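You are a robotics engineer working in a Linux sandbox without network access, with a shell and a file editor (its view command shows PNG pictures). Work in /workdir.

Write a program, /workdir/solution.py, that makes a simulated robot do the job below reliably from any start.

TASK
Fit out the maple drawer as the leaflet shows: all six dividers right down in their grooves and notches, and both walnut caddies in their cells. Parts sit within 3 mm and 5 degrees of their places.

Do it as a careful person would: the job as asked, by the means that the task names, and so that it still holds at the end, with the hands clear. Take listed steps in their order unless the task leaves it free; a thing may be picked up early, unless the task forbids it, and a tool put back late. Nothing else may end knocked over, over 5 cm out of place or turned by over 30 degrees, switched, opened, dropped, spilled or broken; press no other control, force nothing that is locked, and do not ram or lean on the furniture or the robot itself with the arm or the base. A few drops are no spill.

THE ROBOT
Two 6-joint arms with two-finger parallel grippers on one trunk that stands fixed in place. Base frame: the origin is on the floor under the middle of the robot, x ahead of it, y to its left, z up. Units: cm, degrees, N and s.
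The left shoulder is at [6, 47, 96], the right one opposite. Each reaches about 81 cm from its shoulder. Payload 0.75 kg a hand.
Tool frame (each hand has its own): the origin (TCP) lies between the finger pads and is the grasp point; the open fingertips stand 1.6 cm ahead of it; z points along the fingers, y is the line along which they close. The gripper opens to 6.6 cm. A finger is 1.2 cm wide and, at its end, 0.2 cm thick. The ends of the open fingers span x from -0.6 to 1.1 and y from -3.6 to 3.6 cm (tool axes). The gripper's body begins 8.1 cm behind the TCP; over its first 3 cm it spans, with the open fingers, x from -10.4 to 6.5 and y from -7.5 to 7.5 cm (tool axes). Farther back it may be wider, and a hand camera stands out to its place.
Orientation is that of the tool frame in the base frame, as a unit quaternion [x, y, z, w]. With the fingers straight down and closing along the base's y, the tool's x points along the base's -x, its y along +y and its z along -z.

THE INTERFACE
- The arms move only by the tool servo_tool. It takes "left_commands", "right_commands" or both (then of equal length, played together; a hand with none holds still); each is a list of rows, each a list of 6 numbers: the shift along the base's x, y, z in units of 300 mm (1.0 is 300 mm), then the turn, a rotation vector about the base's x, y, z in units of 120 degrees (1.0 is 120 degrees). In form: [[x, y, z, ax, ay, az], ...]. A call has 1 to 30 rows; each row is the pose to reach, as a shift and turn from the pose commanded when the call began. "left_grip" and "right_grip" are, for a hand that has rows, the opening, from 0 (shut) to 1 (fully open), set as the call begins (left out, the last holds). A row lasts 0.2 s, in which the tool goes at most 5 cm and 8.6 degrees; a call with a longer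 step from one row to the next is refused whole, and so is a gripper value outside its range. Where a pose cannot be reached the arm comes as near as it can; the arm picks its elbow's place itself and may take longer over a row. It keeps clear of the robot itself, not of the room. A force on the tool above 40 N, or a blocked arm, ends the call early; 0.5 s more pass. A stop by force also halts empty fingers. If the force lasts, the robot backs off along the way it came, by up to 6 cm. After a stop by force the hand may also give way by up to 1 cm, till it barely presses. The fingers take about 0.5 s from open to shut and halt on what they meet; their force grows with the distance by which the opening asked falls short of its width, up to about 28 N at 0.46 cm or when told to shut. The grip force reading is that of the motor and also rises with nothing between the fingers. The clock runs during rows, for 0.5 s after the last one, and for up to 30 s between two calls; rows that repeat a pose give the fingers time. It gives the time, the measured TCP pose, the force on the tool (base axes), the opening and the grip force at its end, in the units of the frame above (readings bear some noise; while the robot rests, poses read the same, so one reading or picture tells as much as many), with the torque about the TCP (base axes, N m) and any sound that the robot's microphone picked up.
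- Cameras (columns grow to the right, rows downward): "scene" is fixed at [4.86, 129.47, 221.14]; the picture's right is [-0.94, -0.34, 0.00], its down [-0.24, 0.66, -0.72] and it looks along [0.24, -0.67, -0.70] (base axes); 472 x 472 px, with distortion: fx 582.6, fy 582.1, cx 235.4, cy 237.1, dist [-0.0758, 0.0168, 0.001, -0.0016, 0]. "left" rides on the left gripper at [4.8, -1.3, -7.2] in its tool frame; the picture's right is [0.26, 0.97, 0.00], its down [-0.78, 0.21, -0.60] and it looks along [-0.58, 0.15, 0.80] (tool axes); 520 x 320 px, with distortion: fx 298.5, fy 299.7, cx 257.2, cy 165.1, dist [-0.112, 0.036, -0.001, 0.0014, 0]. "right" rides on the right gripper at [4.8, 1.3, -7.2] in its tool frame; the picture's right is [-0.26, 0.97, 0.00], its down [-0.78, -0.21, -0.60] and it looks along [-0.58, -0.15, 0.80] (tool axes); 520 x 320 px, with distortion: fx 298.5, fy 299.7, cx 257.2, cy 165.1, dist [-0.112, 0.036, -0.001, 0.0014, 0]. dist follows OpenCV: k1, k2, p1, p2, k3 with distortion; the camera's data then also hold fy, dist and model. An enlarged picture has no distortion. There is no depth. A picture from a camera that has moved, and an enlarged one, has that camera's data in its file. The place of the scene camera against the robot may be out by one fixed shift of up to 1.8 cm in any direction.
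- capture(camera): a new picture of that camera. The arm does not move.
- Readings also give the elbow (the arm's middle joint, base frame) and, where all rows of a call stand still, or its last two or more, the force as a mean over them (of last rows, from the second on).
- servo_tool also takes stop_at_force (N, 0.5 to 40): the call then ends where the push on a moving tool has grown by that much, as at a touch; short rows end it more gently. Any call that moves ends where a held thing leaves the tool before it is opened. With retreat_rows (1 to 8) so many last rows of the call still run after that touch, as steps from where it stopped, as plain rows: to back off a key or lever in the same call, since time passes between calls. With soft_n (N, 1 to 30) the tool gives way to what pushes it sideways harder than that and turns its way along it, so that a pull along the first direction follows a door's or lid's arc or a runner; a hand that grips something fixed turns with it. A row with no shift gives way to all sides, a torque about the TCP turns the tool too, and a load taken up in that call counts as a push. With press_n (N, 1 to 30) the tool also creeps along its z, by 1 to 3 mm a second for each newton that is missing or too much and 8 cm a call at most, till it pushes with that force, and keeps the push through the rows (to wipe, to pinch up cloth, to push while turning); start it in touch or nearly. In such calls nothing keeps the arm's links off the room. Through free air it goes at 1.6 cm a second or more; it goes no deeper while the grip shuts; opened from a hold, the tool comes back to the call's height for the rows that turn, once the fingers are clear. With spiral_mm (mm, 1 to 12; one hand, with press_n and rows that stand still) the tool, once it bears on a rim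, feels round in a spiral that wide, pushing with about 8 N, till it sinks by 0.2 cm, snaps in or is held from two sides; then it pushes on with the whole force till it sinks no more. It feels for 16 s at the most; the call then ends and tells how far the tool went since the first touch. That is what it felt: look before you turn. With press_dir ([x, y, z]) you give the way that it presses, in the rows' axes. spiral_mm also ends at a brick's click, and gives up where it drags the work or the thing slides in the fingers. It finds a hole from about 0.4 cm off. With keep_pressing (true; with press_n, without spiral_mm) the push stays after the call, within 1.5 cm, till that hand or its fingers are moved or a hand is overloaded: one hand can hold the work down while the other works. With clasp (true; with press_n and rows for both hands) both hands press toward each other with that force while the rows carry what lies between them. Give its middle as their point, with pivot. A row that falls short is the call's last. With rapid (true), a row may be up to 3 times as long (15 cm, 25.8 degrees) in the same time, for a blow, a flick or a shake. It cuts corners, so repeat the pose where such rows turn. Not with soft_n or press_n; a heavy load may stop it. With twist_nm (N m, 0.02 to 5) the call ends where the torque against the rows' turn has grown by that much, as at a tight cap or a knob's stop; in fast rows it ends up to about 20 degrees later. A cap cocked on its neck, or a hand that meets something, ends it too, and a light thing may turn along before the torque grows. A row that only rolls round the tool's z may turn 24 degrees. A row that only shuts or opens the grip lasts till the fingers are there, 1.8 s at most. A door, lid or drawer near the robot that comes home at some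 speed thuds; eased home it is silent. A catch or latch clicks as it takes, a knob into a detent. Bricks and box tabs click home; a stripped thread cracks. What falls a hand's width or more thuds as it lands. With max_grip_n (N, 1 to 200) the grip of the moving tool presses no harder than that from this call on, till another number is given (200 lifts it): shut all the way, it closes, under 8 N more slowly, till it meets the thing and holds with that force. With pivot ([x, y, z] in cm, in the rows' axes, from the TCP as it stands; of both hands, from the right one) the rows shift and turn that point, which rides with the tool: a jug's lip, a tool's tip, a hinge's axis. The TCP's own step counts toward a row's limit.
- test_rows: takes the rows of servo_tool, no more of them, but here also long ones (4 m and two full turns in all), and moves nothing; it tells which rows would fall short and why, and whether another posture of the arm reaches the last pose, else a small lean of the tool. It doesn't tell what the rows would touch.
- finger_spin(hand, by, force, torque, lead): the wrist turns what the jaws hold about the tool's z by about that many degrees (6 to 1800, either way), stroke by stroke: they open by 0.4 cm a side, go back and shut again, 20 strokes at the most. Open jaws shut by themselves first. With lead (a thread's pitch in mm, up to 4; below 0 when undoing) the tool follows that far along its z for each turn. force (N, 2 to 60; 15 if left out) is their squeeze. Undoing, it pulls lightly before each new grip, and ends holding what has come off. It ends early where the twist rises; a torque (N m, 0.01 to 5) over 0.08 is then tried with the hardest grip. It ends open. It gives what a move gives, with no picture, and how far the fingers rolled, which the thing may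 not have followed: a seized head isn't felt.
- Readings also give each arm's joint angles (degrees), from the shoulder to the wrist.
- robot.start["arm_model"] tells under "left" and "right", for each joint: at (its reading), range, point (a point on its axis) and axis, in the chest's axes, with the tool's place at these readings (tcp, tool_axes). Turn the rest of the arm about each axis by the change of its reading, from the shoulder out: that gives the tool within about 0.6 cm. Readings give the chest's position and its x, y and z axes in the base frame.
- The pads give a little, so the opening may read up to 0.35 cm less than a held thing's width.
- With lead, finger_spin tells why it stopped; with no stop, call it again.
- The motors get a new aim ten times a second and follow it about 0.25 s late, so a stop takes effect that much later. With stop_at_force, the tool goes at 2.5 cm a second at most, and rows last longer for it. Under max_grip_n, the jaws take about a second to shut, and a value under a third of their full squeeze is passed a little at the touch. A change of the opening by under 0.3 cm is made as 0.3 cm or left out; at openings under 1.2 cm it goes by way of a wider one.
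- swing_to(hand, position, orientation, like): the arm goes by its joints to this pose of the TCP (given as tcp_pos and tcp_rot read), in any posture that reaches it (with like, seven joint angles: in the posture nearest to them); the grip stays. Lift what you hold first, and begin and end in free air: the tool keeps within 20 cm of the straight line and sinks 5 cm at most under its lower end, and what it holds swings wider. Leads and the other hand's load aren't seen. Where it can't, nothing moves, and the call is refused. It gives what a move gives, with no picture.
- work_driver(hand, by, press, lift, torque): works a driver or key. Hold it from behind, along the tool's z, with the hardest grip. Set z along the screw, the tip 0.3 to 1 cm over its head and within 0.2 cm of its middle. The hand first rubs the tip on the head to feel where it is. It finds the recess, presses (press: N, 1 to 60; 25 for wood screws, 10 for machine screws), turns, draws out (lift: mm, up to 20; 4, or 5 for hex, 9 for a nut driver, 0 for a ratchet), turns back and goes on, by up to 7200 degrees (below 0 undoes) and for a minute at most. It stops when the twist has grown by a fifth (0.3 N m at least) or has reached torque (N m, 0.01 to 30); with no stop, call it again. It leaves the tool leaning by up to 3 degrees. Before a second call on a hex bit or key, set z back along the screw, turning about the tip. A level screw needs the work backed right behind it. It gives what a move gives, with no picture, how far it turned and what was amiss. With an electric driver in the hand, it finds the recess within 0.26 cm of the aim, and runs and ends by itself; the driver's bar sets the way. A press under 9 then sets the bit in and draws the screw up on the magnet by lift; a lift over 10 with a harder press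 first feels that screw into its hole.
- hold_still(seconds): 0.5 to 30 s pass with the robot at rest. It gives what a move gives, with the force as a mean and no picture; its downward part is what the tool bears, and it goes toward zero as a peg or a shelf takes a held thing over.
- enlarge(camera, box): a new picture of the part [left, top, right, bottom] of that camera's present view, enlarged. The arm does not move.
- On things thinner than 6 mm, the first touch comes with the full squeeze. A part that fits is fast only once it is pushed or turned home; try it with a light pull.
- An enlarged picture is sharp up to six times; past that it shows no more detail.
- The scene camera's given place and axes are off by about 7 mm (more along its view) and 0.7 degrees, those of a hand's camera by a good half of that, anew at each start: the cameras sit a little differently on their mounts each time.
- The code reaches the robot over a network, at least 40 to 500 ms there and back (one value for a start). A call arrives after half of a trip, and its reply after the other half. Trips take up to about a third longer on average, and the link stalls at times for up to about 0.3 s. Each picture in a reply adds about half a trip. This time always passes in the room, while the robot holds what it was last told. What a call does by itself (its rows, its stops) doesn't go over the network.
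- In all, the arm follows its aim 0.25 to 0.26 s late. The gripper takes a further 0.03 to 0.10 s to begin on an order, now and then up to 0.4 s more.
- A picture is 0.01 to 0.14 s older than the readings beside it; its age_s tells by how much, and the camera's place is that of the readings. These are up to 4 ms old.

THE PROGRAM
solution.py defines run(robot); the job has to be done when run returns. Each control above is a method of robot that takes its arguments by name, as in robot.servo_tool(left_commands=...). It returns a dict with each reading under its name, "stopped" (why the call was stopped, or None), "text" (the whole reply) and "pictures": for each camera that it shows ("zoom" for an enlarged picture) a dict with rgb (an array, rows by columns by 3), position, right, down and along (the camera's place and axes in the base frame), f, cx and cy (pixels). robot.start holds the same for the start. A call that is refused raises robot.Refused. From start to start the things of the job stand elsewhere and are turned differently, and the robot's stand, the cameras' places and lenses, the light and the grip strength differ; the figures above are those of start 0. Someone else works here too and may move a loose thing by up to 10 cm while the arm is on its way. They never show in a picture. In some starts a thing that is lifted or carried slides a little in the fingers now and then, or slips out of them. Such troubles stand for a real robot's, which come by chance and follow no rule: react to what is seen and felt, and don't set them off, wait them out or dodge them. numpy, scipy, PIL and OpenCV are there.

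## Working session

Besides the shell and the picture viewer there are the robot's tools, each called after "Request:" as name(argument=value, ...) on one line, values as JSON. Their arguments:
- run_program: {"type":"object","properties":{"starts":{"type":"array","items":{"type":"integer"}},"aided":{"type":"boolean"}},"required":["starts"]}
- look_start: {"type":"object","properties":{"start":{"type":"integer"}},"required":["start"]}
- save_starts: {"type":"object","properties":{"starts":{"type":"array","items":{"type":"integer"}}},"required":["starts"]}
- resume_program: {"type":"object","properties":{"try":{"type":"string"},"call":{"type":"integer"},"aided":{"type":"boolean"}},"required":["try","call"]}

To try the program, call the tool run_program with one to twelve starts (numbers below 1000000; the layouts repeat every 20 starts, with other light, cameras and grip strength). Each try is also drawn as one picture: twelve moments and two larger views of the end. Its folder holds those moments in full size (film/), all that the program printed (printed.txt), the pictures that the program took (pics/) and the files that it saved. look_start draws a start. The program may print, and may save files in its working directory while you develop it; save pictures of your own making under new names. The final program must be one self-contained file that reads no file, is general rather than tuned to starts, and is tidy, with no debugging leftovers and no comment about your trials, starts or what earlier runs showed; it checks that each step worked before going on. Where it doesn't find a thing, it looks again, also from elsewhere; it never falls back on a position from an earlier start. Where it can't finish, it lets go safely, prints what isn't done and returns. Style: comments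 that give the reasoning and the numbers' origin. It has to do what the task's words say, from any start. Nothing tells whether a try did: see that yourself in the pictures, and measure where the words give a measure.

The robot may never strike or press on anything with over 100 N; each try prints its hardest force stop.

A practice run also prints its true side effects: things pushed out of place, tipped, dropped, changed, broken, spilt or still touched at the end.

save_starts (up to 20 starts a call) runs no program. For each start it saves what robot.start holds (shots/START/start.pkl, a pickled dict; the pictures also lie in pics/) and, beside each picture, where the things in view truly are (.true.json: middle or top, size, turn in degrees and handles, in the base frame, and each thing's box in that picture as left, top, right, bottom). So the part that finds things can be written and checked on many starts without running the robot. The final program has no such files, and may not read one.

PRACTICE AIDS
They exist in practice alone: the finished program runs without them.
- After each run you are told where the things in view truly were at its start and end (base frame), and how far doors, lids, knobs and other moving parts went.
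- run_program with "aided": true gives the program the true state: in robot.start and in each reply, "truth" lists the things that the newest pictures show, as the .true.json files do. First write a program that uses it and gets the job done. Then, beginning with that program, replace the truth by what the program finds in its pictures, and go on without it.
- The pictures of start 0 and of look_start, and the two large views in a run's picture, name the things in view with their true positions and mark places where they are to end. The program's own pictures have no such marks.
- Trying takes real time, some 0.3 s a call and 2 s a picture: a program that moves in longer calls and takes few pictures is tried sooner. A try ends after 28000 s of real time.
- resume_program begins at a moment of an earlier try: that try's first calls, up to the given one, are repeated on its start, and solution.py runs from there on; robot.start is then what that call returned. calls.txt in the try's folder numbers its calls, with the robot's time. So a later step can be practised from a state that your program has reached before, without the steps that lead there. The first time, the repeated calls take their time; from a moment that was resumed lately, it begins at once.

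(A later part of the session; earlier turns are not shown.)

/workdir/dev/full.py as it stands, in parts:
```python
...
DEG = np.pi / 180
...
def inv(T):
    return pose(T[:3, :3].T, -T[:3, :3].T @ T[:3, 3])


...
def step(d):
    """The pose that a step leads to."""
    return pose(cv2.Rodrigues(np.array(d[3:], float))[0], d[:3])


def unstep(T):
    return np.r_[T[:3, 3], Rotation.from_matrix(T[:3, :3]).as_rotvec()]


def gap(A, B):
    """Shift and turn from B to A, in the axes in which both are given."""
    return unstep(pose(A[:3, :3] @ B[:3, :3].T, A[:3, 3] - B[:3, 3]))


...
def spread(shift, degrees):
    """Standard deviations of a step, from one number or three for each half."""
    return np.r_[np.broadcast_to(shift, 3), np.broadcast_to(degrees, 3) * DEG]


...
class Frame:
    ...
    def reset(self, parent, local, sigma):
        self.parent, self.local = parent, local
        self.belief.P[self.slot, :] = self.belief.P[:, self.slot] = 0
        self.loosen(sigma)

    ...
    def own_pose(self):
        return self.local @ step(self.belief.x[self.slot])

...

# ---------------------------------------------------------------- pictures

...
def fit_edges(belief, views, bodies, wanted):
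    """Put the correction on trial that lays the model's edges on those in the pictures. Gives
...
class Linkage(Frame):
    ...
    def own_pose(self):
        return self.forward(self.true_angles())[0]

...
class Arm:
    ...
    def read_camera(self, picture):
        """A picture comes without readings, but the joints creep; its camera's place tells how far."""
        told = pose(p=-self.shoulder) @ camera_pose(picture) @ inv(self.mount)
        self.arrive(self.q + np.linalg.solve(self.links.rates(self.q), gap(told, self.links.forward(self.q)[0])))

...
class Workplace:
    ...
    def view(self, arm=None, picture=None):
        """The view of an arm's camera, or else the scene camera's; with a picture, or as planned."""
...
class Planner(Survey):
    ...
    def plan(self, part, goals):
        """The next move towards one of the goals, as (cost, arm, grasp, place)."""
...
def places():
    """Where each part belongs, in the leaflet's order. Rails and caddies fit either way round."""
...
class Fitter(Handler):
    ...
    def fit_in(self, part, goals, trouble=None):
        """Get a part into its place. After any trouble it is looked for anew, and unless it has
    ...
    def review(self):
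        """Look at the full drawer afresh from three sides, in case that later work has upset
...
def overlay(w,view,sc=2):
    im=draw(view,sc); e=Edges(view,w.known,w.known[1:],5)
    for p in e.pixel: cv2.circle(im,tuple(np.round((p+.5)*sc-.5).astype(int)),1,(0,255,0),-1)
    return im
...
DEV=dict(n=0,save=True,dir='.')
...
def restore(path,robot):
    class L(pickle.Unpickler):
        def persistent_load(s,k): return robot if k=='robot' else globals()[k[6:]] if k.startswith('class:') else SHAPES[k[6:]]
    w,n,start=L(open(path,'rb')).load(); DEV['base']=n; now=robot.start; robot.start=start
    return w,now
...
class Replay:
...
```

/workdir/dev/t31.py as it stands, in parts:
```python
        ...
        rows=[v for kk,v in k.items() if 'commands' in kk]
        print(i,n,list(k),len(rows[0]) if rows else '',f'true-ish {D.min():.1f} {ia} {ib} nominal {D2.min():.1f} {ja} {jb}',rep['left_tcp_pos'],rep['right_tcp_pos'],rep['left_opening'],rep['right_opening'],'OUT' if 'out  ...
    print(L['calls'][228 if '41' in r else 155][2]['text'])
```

View /tmp/m.jpg

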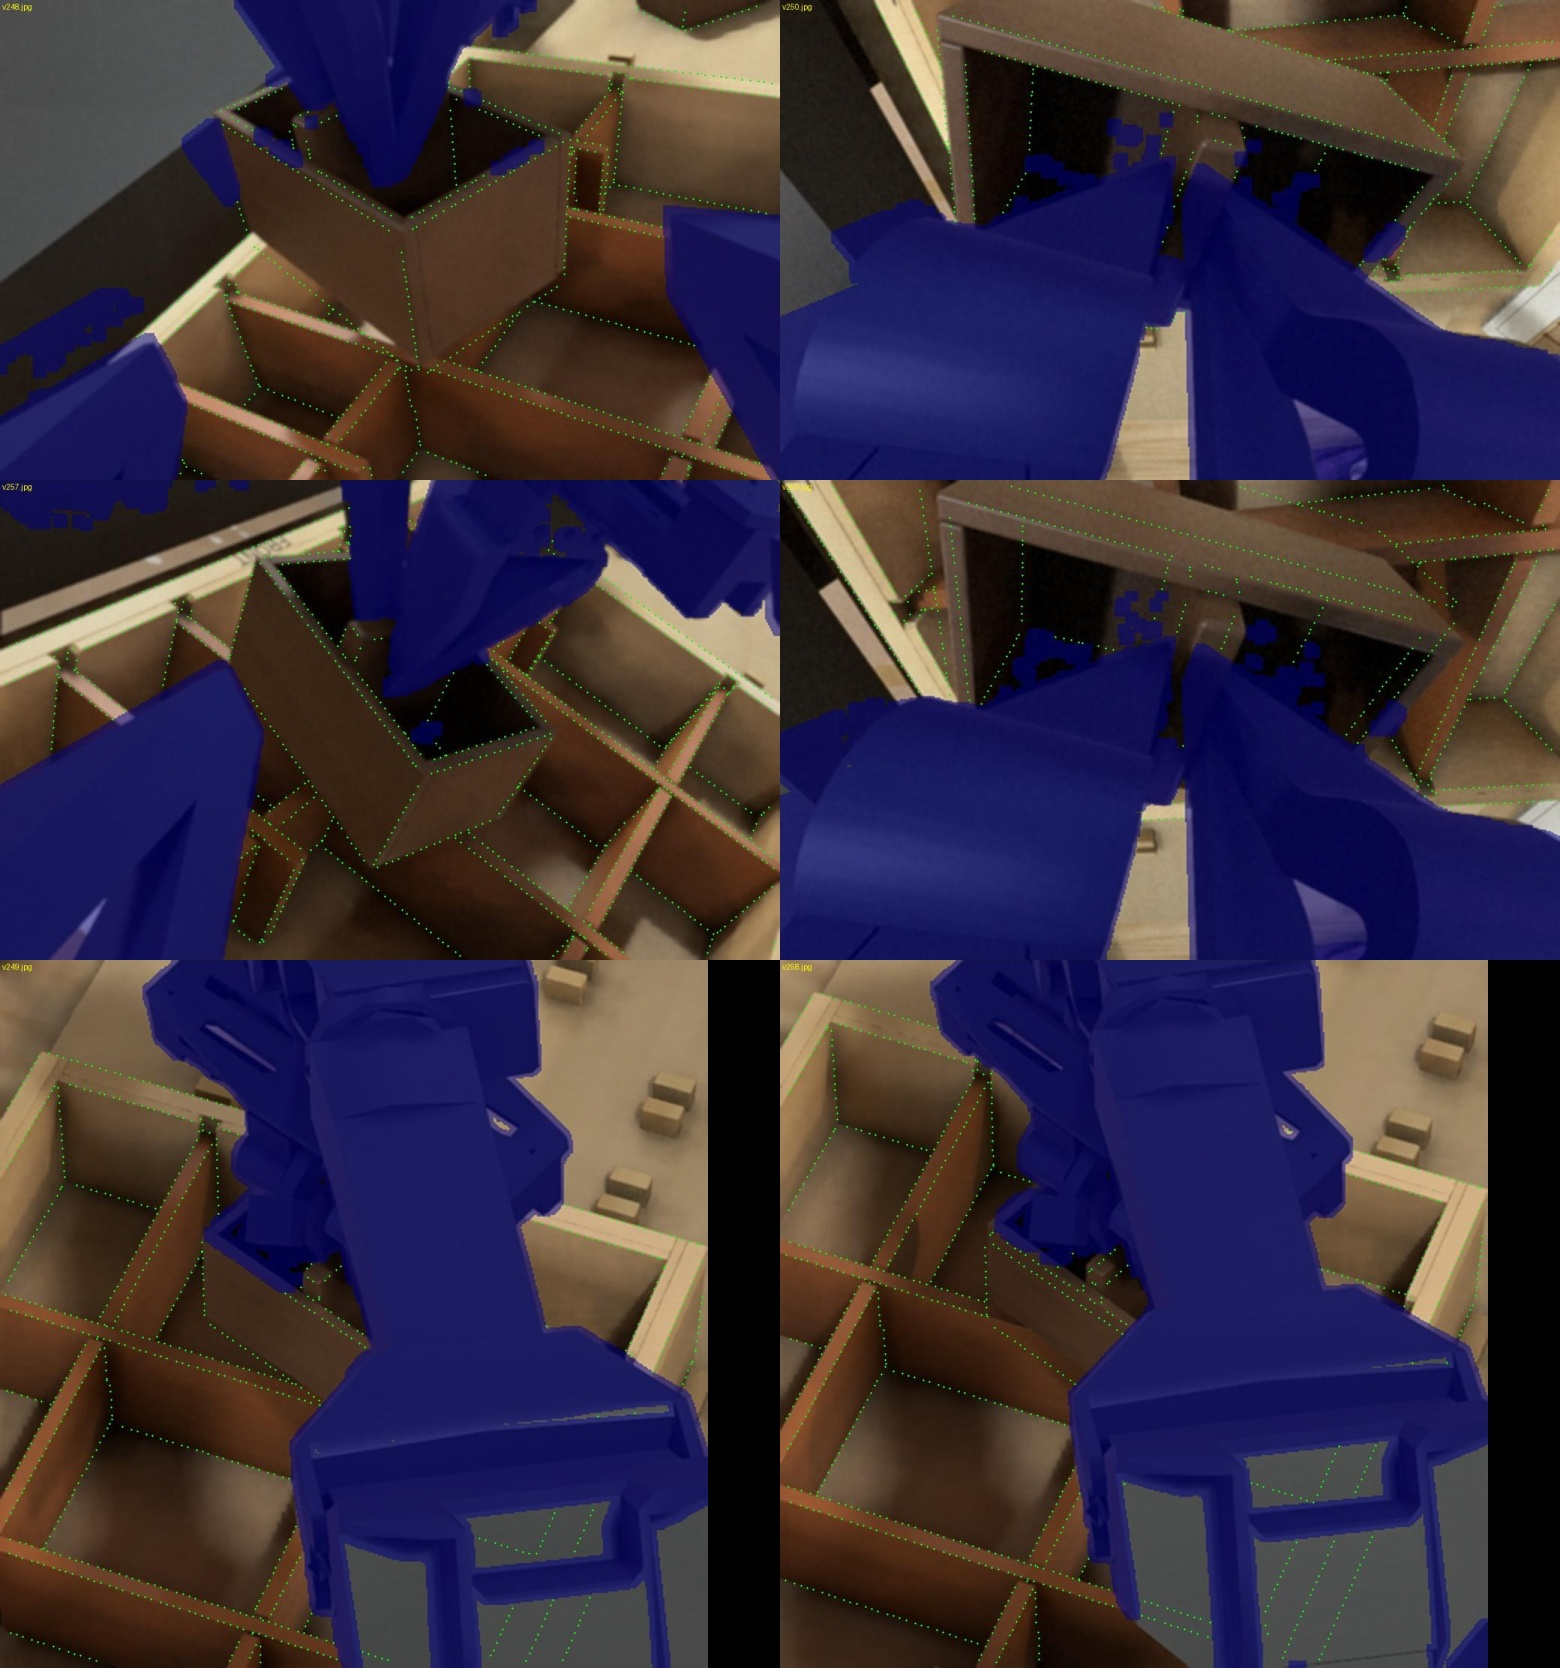

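```bash
cd /workdir/dev; cp full.py full17.py; cat > rp.py <<'E'
# replay a run from a checkpoint up to a call
import sys,importlib
def replay(mod,run,k,stop,quiet=True):
    import io,contextlib,pickle
    M=importlib.import_module(mod); M.DEV['save']=False
    R=M.Replay(f'../runs/{run}/log.pkl'); R.calls=[]
    w,_=M.restore(f'../runs/{run}/state_{k}.pkl',R); R.n=M.DEV['base']; full=R.log; R.log=full[:stop]; w.log=full
    G=M.places()
    try:
        with contextlib.redirect_stdout(io.StringIO() if quiet else sys.stdout):
            for j in range(k,8):
                if j==6: w.parts[6:]=sorted(w.caddies,key=lambda c:w.plan(c,G[6])[0])
                w.fit_in(w.parts[j],G[j])
            w.review()
    except M.End: pass
    R.log=full
    return w,R
E
cat > t33.py <<'E'
from full17 import *
from rp import replay
w,R=replay('full17','017_start8',6,471)
arm=w.arms[0]; part=arm.held; G0=part.local.copy(); print(inv(G0))
for c in range(460,476): print(c,R.log[c][0],R.log[c][2].get('left_opening'),[ (t['centre'],t['yaw'],t['tilt']) for t in R.log[c][2].get('truth') or [] if 'caddy' in t['name']])
pic=R.log[473][2]['pictures']['zoom']; arm.read_camera(pic); v=w.view(arm,pic)
rng=np.random.default_rng(0); out=[]
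for t in range(40):
    part.reset(arm.tool,G0@step(rng.normal(size=6)*spread((.2,.05,.2),2.5)),spread(0.2,2)); w.belief.x[:]=0
    _,f,e=fit_edges(w.belief,[v],[part],[part]); out.append((f.sum()/e.sum(),part.own_pose())); w.belief.x[:]=0
out.sort(key=lambda o:-o[0])
for s,P in out[:6]: print(round(s,2),unstep(inv(inv(G0))@P@inv(G0)@inv(inv(G0))@inv(G0)@G0)[:0],gap(P,G0)[3:]/DEG,unstep(P@inv(G0))[:3]*10)
part.reset(arm.tool,out[0][1],spread(.1,1)); w.known=[w.board,part]; cv2.imwrite('/tmp/m.jpg',overlay(w,v)[...,::-1])
E
python3 t33.py
```

```text
[[-1.    0.    0.09  0.4 ]
 [ 0.    1.    0.    0.  ]
 [-0.09  0.   -1.    4.63]
 [ 0.    0.    0.    1.  ]]
460 enlarge None [([30.3, 44.2, 78.0], -125.0, 0), ([40.8, 39.6, 78.0], -5.0, 0)]
461 servo_tool 6.57 [([30.3, 44.2, 78.0], -125.0, 0), ([40.8, 39.6, 78.0], -5.0, 0)]
462 enlarge None [([30.3, 44.2, 78.0], -125.0, 0), ([40.8, 39.6, 78.0], -5.0, 0)]
463 servo_tool 2.58 [([30.3, 44.2, 78.0], -125.0, 0), ([40.8, 39.6, 78.0], -5.0, 0)]
464 servo_tool 2.58 [([30.3, 44.2, 78.0], -125.0, 0), ([40.8, 39.6, 78.0], -5.0, 0)]
465 servo_tool 0.69 [([30.3, 44.2, 78.0], -125.0, 0), ([40.8, 39.6, 78.0], -5.0, 0)]
466 servo_tool 0.69 [([30.3, 44.2, 78.0], -125.0, 0), ([41.0, 39.7, 79.9], -5.0, 0)]
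467 servo_tool 0.69 [([30.3, 44.2, 78.0], -125.0, 0), ([40.8, 39.7, 86.5], -5.0, 0)]
468 servo_tool 0.69 [([30.3, 44.2, 78.0], -125.0, 0), ([40.8, 39.7, 86.5], -5.0, 0)]
469 servo_tool 0.69 [([30.3, 44.2, 78.0], -125.0, 0), ([32.7, -1.3, 87.7], -20.0, 0)]
470 servo_tool 0.69 [([30.3, 44.2, 78.0], -125.0, 0), ([32.7, -1.4, 87.7], -20.0, 0)]
471 enlarge None [([30.3, 44.2, 78.0], -125.0, 0), ([32.7, -1.4, 87.7], -20.0, 0)]
472 enlarge None [([30.3, 44.2, 78.0], -125.0, 0), ([32.7, -1.4, 87.7], -20.0, 0)]
473 enlarge None [([30.3, 44.2, 78.0], -125.0, 0), ([32.7, -1.4, 87.7], -20.0, 0)]
474 enlarge None [([30.3, 44.2, 78.0], -125.0, 0), ([32.7, -1.4, 87.7], -20.0, 0)]
475 enlarge None [([30.3, 44.2, 78.0], -125.0, 0), ([32.7, -1.4, 87.7], -20.0, 0)]
0.51 [] [-0.58  3.44 -0.12] [ 0.49 -0.24  0.79]
0.5 [] [ 0.13  3.03 -0.01] [0.57 0.17 0.38]
0.5 [] [0.03 0.53 0.03] [0.11 0.01 0.14]
0.48 [] [ 0.    0.5  -0.01] [ 0.15 -0.03 -0.17]
0.48 [] [-0.26  0.67  0.06] [ 0.18 -0.18 -0.17]
0.48 [] [-0.27  1.19  0.02] [ 0.26 -0.21 -0.02]
```

View /tmp/m.jpg

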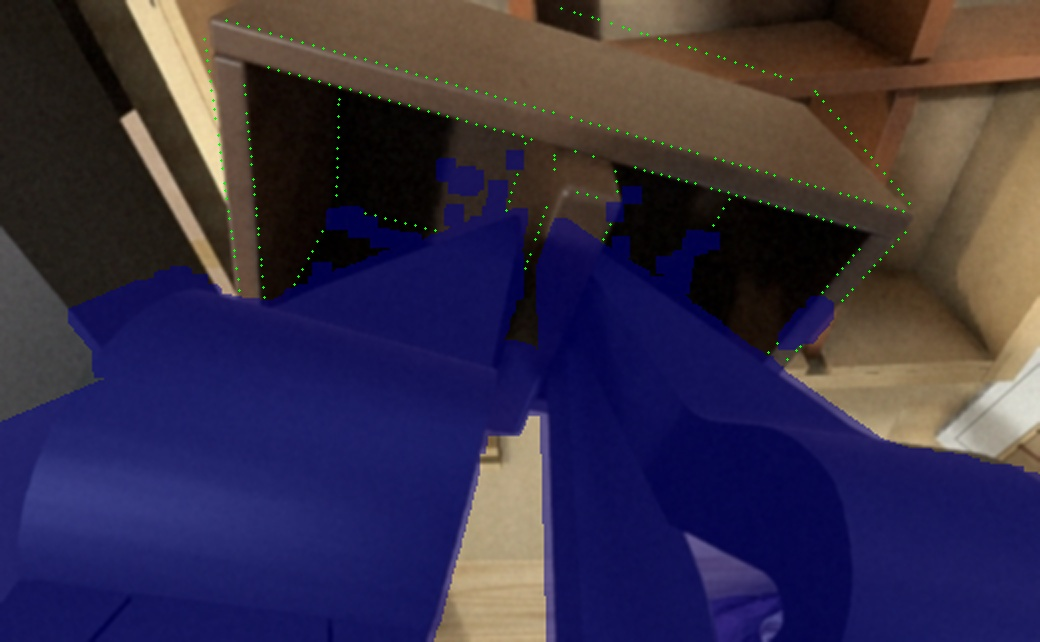

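```bash
cd /workdir; wc -l src/*.py dev/*.py; cat src/p0_head.py src/p1_model.py src/p2_filter.py
```

```text
   106 src/p0_head.py
   120 src/p1_model.py
    93 src/p2_filter.py
   240 src/p3_vision.py
   281 src/p4_arm.py
   257 src/p5_room.py
   144 src/p6_setup.py
   227 src/p7_plan.py
   294 src/p8_fit.py
   125 src/p9_job.py
    35 dev/base0.py
  1887 dev/core.py
    27 dev/cover.py
    14 dev/crop.py
    54 dev/drop.py
    15 dev/e1.py
    30 dev/e2.py
    22 dev/e3.py
    46 dev/e4.py
    22 dev/e5.py
    18 dev/e6.py
    33 dev/e7.py
    40 dev/e8.py
     4 dev/ed.py
  1960 dev/full.py
  1960 dev/full17.py
    27 dev/kin0.py
    67 dev/kin1.py
    25 dev/m1.py
    13 dev/mont.py
    12 dev/plot.py
    73 dev/rec.py
    17 dev/rp.py
    20 dev/t1.py
    15 dev/t10.py
    29 dev/t11.py
    14 dev/t12.py
    14 dev/t13.py
     5 dev/t14.py
    20 dev/t15.py
     7 dev/t16.py
    24 dev/t17.py
    18 dev/t18.py
    10 dev/t19.py
    19 dev/t2.py
    36 dev/t20.py
    13 dev/t21.py
    17 dev/t22.py
    13 dev/t23.py
    13 dev/t24.py
    26 dev/t25.py
     9 dev/t26.py
     7 dev/t27.py
    28 dev/t28.py
    11 dev/t29.py
    29 dev/t3.py
    24 dev/t30.py
    20 dev/t31.py
     9 dev/t32.py
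    13 dev/t33.py
    17 dev/t4.py
    14 dev/t5.py
    20 dev/t6.py
    60 dev/t7.py
    18 dev/t8.py
    22 dev/t9.py
   218 dev/vis0.py
  9120 total
"""Fit out the maple drawer: six dividers and two caddies, as the leaflet shows.

The arms' readings are off by several degrees, while a groove takes a divider only
within about 2 mm. So the kit itself serves as a calibration target: one Kalman filter
holds the errors of both arms and all cameras and the pose of every part, and each
picture corrects it by the edges of a model of the kit. One hand carries a part while
the other hand's camera watches it go in.

Units are cm and radians. A pose is a 4 x 4 matrix; a small step of a pose is a
6-vector (shift, rotation vector) in that pose's own axes.
"""
import collections
import functools
import itertools

import cv2
import numpy as np
from scipy.spatial.transform import Rotation

DEG = np.pi / 180
X, Y, Z = 0, 1, 2


class Trouble(Exception):
    """A step could not be done; the text says why."""


class Astray(Trouble):
    """A part is not where it was believed to be."""


# ---------------------------------------------------------------- poses

def rot(axis, angle):
    c, s = np.cos(angle), np.sin(angle)
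    i, j = (axis + 1) % 3, (axis + 2) % 3
    R = np.eye(3)
    R[i, i] = R[j, j] = c
    R[j, i], R[i, j] = s, -s
    return R


def pose(R=None, p=(0, 0, 0)):
    T = np.eye(4)
    T[:3, 3] = p
    if R is not None:
        T[:3, :3] = R
    return T


def inv(T):
    return pose(T[:3, :3].T, -T[:3, :3].T @ T[:3, 3])


def apply(T, points):
    return np.asarray(points) @ T[:3, :3].T + T[:3, 3]


def moved(T, balls):
    """Balls are rows [x, y, z, radius]."""
    return np.c_[apply(T, balls[:, :3]), balls[:, 3]]


def raised(T, height):
    return pose(p=(0, 0, height)) @ T


def step(d):
    """The pose that a step leads to."""
    return pose(cv2.Rodrigues(np.array(d[3:], float))[0], d[:3])


def unstep(T):
    return np.r_[T[:3, 3], Rotation.from_matrix(T[:3, :3]).as_rotvec()]


def gap(A, B):
    """Shift and turn from B to A, in the axes in which both are given."""
    return unstep(pose(A[:3, :3] @ B[:3, :3].T, A[:3, 3] - B[:3, 3]))


def skew(p):
    return np.cross(np.eye(3), p)


def adjoint(T):
    """Carries a step in the axes of T over to the axes in which T is given."""
    A = np.zeros((6, 6))
    A[:3, :3] = A[3:, 3:] = T[:3, :3]
    A[:3, 3:] = skew(T[:3, 3]) @ T[:3, :3]
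    return A


def spread(shift, degrees):
    """Standard deviations of a step, from one number or three for each half."""
    return np.r_[np.broadcast_to(shift, 3), np.broadcast_to(degrees, 3) * DEG]


def norm(v):
    return np.linalg.norm(v, axis=-1)


def unit(v):
    return v / (norm(v)[..., None] + 1e-12)


# ---------------------------------------------------------------- the kit
# Kit axes: origin under the drawer's middle, x to its back, y to its left. A part's
# origin is under its middle, with x along its length. Sizes are measured on the parts.

TABLE, BOARD = 74.0, 1.2                # the table's height, the board's thickness
RIM, FLOOR, WALL = 6.4, 0.6, 1.2        # the drawer's rim and floor above the board; its walls
HALF_X, HALF_Y = 13.5, 16.5             # the drawer's outside
SLOT, GROOVE, NOTCH = 0.72, 0.4, 2.6    # width of grooves and notches; their depths
THICK, TALL = 0.6, 5.0                  # a divider's section
BACK_RAIL, FRONT_RAIL = 6.1, -4.1       # x of the grooves in the side walls
INNER, OUTER = 5.1, 10.2                # y of the cross and of the short dividers
SHORT_AT = -7.6                         # x of a short divider's middle
CELL = (9.35, 10.35)                    # middle of the back left cell


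class Shape:
    """Boxes [x0, x1, y0, y1, z0, z1] with others cut out of them, and the edges of that."""

    def __init__(self, wood, solid, cut=()):
        self.wood = wood
        every = np.array(list(solid) + list(cut), float).reshape(-1, 3, 2)
        grid = [np.unique(every[:, a].round(4)) for a in range(3)]
        cells = np.meshgrid(*[(g[1:] + g[:-1]) / 2 for g in grid], indexing='ij')
        full = np.zeros(cells[0].shape, bool)
        for k, box in enumerate(every):
            inside = [(c > lo) & (c < hi) for c, (lo, hi) in zip(cells, box)]
            full[np.all(inside, 0)] = k < len(solid)
        self.boxes = np.array([[[g[i] for g, i in zip(grid, corner)] for corner in box]
                               for box in self._merge(full)])
        self.low, self.high = self.boxes[:, 0].min(0), self.boxes[:, 1].max(0)
        self.corners = np.array(list(itertools.product(*zip(self.low, self.high))))
        self.hulls = [self.corners]     # boxes in which to look for its colour
        self.middle, self.half = every[0].mean(1), np.ptp(every[0], axis=1) / 2     # of its main box
        self.hollow = np.zeros(3)       # half the size of a dark space round the middle
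        # Points 1.2 mm apart along the edges, short of the corners, which are eased.
        points, along, edge = [], [], []
        for k, (a, b) in enumerate(self._creases(full, grid)):
            n = max(1, int((norm(b - a) - 0.4) / 0.12))
            points.append((a + b) / 2 + np.outer(np.arange(n) - (n - 1) / 2, unit(b - a)) * 0.12)
            along += [unit(b - a)] * n
            edge += [k] * n
        self.points, self.along, self.edge = np.concatenate(points), np.array(along), np.array(edge)

    @staticmethod
    def _merge(full):
        """Few large boxes of cells that cover the full ones."""
        left = full.copy()
        while left.any():
            low = np.argwhere(left)[0]
            high = low + 1
            for a in (Z, Y, X):
                grow = np.eye(3, dtype=int)[a]
                while high[a] < full.shape[a] and full[tuple(map(slice, low, high + grow))].all():
                    high = high + grow
            left[tuple(map(slice, low, high))] = False
            yield low, high

    @staticmethod
    def _creases(full, grid):
        """An edge runs where one or three of the four cells round a grid line are full."""
        for a in range(3):
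            b, c = (a + 1) % 3, (a + 2) % 3
            F = np.pad(full.transpose(a, b, c), 1).astype(int)
            code = F[:, :-1, :-1] + 2 * F[:, 1:, :-1] + 4 * F[:, :-1, 1:] + 8 * F[:, 1:, 1:]
            code[~np.isin(code, (1, 2, 4, 8, 7, 11, 13, 14))] = 0
            for j, k in np.argwhere(code.any(0)):
                breaks = np.flatnonzero(np.diff(code[:, j, k]))
                for first, last in zip(breaks, breaks[1:]):
                    if code[last, j, k]:
                        ends = np.zeros((2, 3))
                        ends[:, a], ends[:, b], ends[:, c] = grid[a][[first, last]], grid[b][j], grid[c][k]
                        yield ends


def drawer_shape():
    x, y, h = HALF_X - WALL, HALF_Y - WALL, SLOT / 2
    cut = [[-x, x, -y, y]]
    cut += [[at - h, at + h, -y - GROOVE, y + GROOVE] for at in (BACK_RAIL, FRONT_RAIL)]
    cut += [[-x - GROOVE, x + GROOVE, at - h, at + h] for at in (-INNER, INNER)]
    cut += [[-x - GROOVE, 0, at - h, at + h] for at in (-OUTER, OUTER)]
    return Shape('maple', [[-HALF_X, HALF_X, -HALF_Y, HALF_Y, 0, RIM]], [c + [FLOOR, RIM] for c in cut])


def divider_shape(length, notches, open_upward):
    across, heights = [-THICK / 2, THICK / 2], [TALL - NOTCH, TALL] if open_upward else [0, NOTCH]
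    return Shape('cherry', [[-length / 2, length / 2] + across + [0, TALL]],
                 [[at - SLOT / 2, at + SLOT / 2] + across + heights for at in notches])


def caddy_shape():
    """Its x runs along the raised partition, by which it is held like a divider."""
    shape = Shape('walnut', [[-2.8, 2.8, -4.65, 4.65, 0, 4.6], [-2.4, 2.4, -0.4, 0.4, 0, 5.6]],
                  [[-2.4, 2.4, -4.25, -0.4, 0.4, 4.6], [-2.4, 2.4, 0.4, 4.25, 0.4, 4.6]])
    # The open top counts twice, as the sides are easily taken for shadows.
    shape.hulls = [shape.corners.clip((-9, -9, bottom), (9, 9, 4.6)) for bottom in (0, 4.5)]
    shape.hollow = np.array([2.45, 4.3, 2.25])
    return shape


# The dividers stand along x in racks on the board: kind, y of the rack, x of its blocks.
RACKS = [('two-notch divider', 28.0, 8.5), ('four-notch divider', 22.5, 8.5),
         ('cross divider', -22.5, 8.5), ('cross divider', -28.0, 8.5),
         ('short divider', -33.5, 2.5), ('short divider', -39.0, 2.5)]


def board_shape():
    blocks = [[sx * x - 0.8, sx * x + 0.8] + sorted([y + sy * 0.35, y + sy * 1.15]) + [0, 1.2]
              for _, y, x in RACKS for sx in (-1, 1) for sy in (-1, 1)]
    return Shape('board', [[-16, 16, -44, 44, -BOARD, 0]] + blocks)


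SHAPES = {'board': board_shape(),
          'drawer': drawer_shape(),
          'two-notch divider': divider_shape(31.3, (-INNER, INNER), True),
          'four-notch divider': divider_shape(31.3, (-OUTER, -INNER, INNER, OUTER), True),
          'cross divider': divider_shape(25.3, (FRONT_RAIL, BACK_RAIL), False),
          'short divider': divider_shape(10.1, (FRONT_RAIL - SHORT_AT,), False),
          'caddy': caddy_shape()}


# ---------------------------------------------------------------- what is believed

class Belief:
    """One Kalman filter over all frames: x is a correction on trial, P the covariance."""

    def __init__(self):
        self.frames, self.x, self.P = [], np.zeros(0), np.zeros((0, 0))

    def add(self, frame):
        self.frames.append(frame)
        self.x, self.P = np.pad(self.x, (0, 6)), np.pad(self.P, (0, 6))
        return slice(len(self.x) - 6, len(self.x))

    def solve(self, H, b):
        """The correction that best suits both the belief and the equations H x = b."""
        return self.P @ np.linalg.solve(np.eye(len(b)) + H @ self.P, b)

    def explain(self, A, change):
        """Add the likeliest correction x with A x = change to the one on trial."""
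        self.x += self.P @ A.T @ np.linalg.solve(A @ self.P @ A.T + 1e-9 * np.eye(len(A)), change)

    def accept(self, H):
        """Keep the correction on trial, which rests on the information H."""
        P = np.linalg.solve(np.eye(len(H)) + self.P @ H, self.P)
        self.P = (P + P.T) / 2
        for frame in self.frames:
            frame.settle()
        self.x[:] = 0


class Frame:
    """An uncertain pose that rides on another frame, or on the robot's base."""

    def __init__(self, belief, parent, local, sigma):
        self.belief, self.slot = belief, belief.add(self)
        self.reset(parent, local, sigma)

    def reset(self, parent, local, sigma):
        self.parent, self.local = parent, local
        self.belief.P[self.slot, :] = self.belief.P[:, self.slot] = 0
        self.loosen(sigma)

    def loosen(self, sigma, about=np.eye(4)):
        """Allow for an unseen step, given in the axes of a pose on this frame."""
        A = adjoint(about) * sigma
        self.belief.P[self.slot, self.slot] += A @ A.T

    def relax(self, kept, sigma, rest=np.eye(4)):
        """Forget some of what is known about a frame that plays round a pose of rest."""
        self.belief.P[self.slot, :] *= kept
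        self.belief.P[:, self.slot] *= kept
        self.loosen(sigma * np.sqrt(1 - kept ** 2))
        self.local = rest @ step(kept * unstep(inv(rest) @ self.local))

    def settle(self):
        self.local = self.own_pose()

    def own_pose(self):
        return self.local @ step(self.belief.x[self.slot])

    def own_motion(self):
        return np.eye(6)

    def pose(self):
        return self.parent.pose() @ self.own_pose() if self.parent else self.own_pose()

    def motion(self):
        """How the correction x moves this frame, as a step in the base's axes."""
        J = self.parent.motion() if self.parent else np.zeros((6, len(self.belief.x)))
        J[:, self.slot] += adjoint(self.pose()) @ self.own_motion()
        return J

    def motion_against(self, other):
        """The same as seen from another frame, as a step in this frame's axes."""
        return adjoint(inv(self.pose())) @ (self.motion() - other.motion())

    def doubt_against(self, other):
        A = self.motion_against(other)
        return A @ self.belief.P @ A.T

    def pose_in(self, other):
        return inv(other.pose()) @ self.pose()


class Body(Frame):
    """A thing of the kit."""

    def __init__(self, belief, name, parent, local, sigma):
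        super().__init__(belief, parent, local, sigma)
        self.name, self.shape = name, SHAPES[name]
        self.seat = None        # its place in the drawer, once it is in there
```

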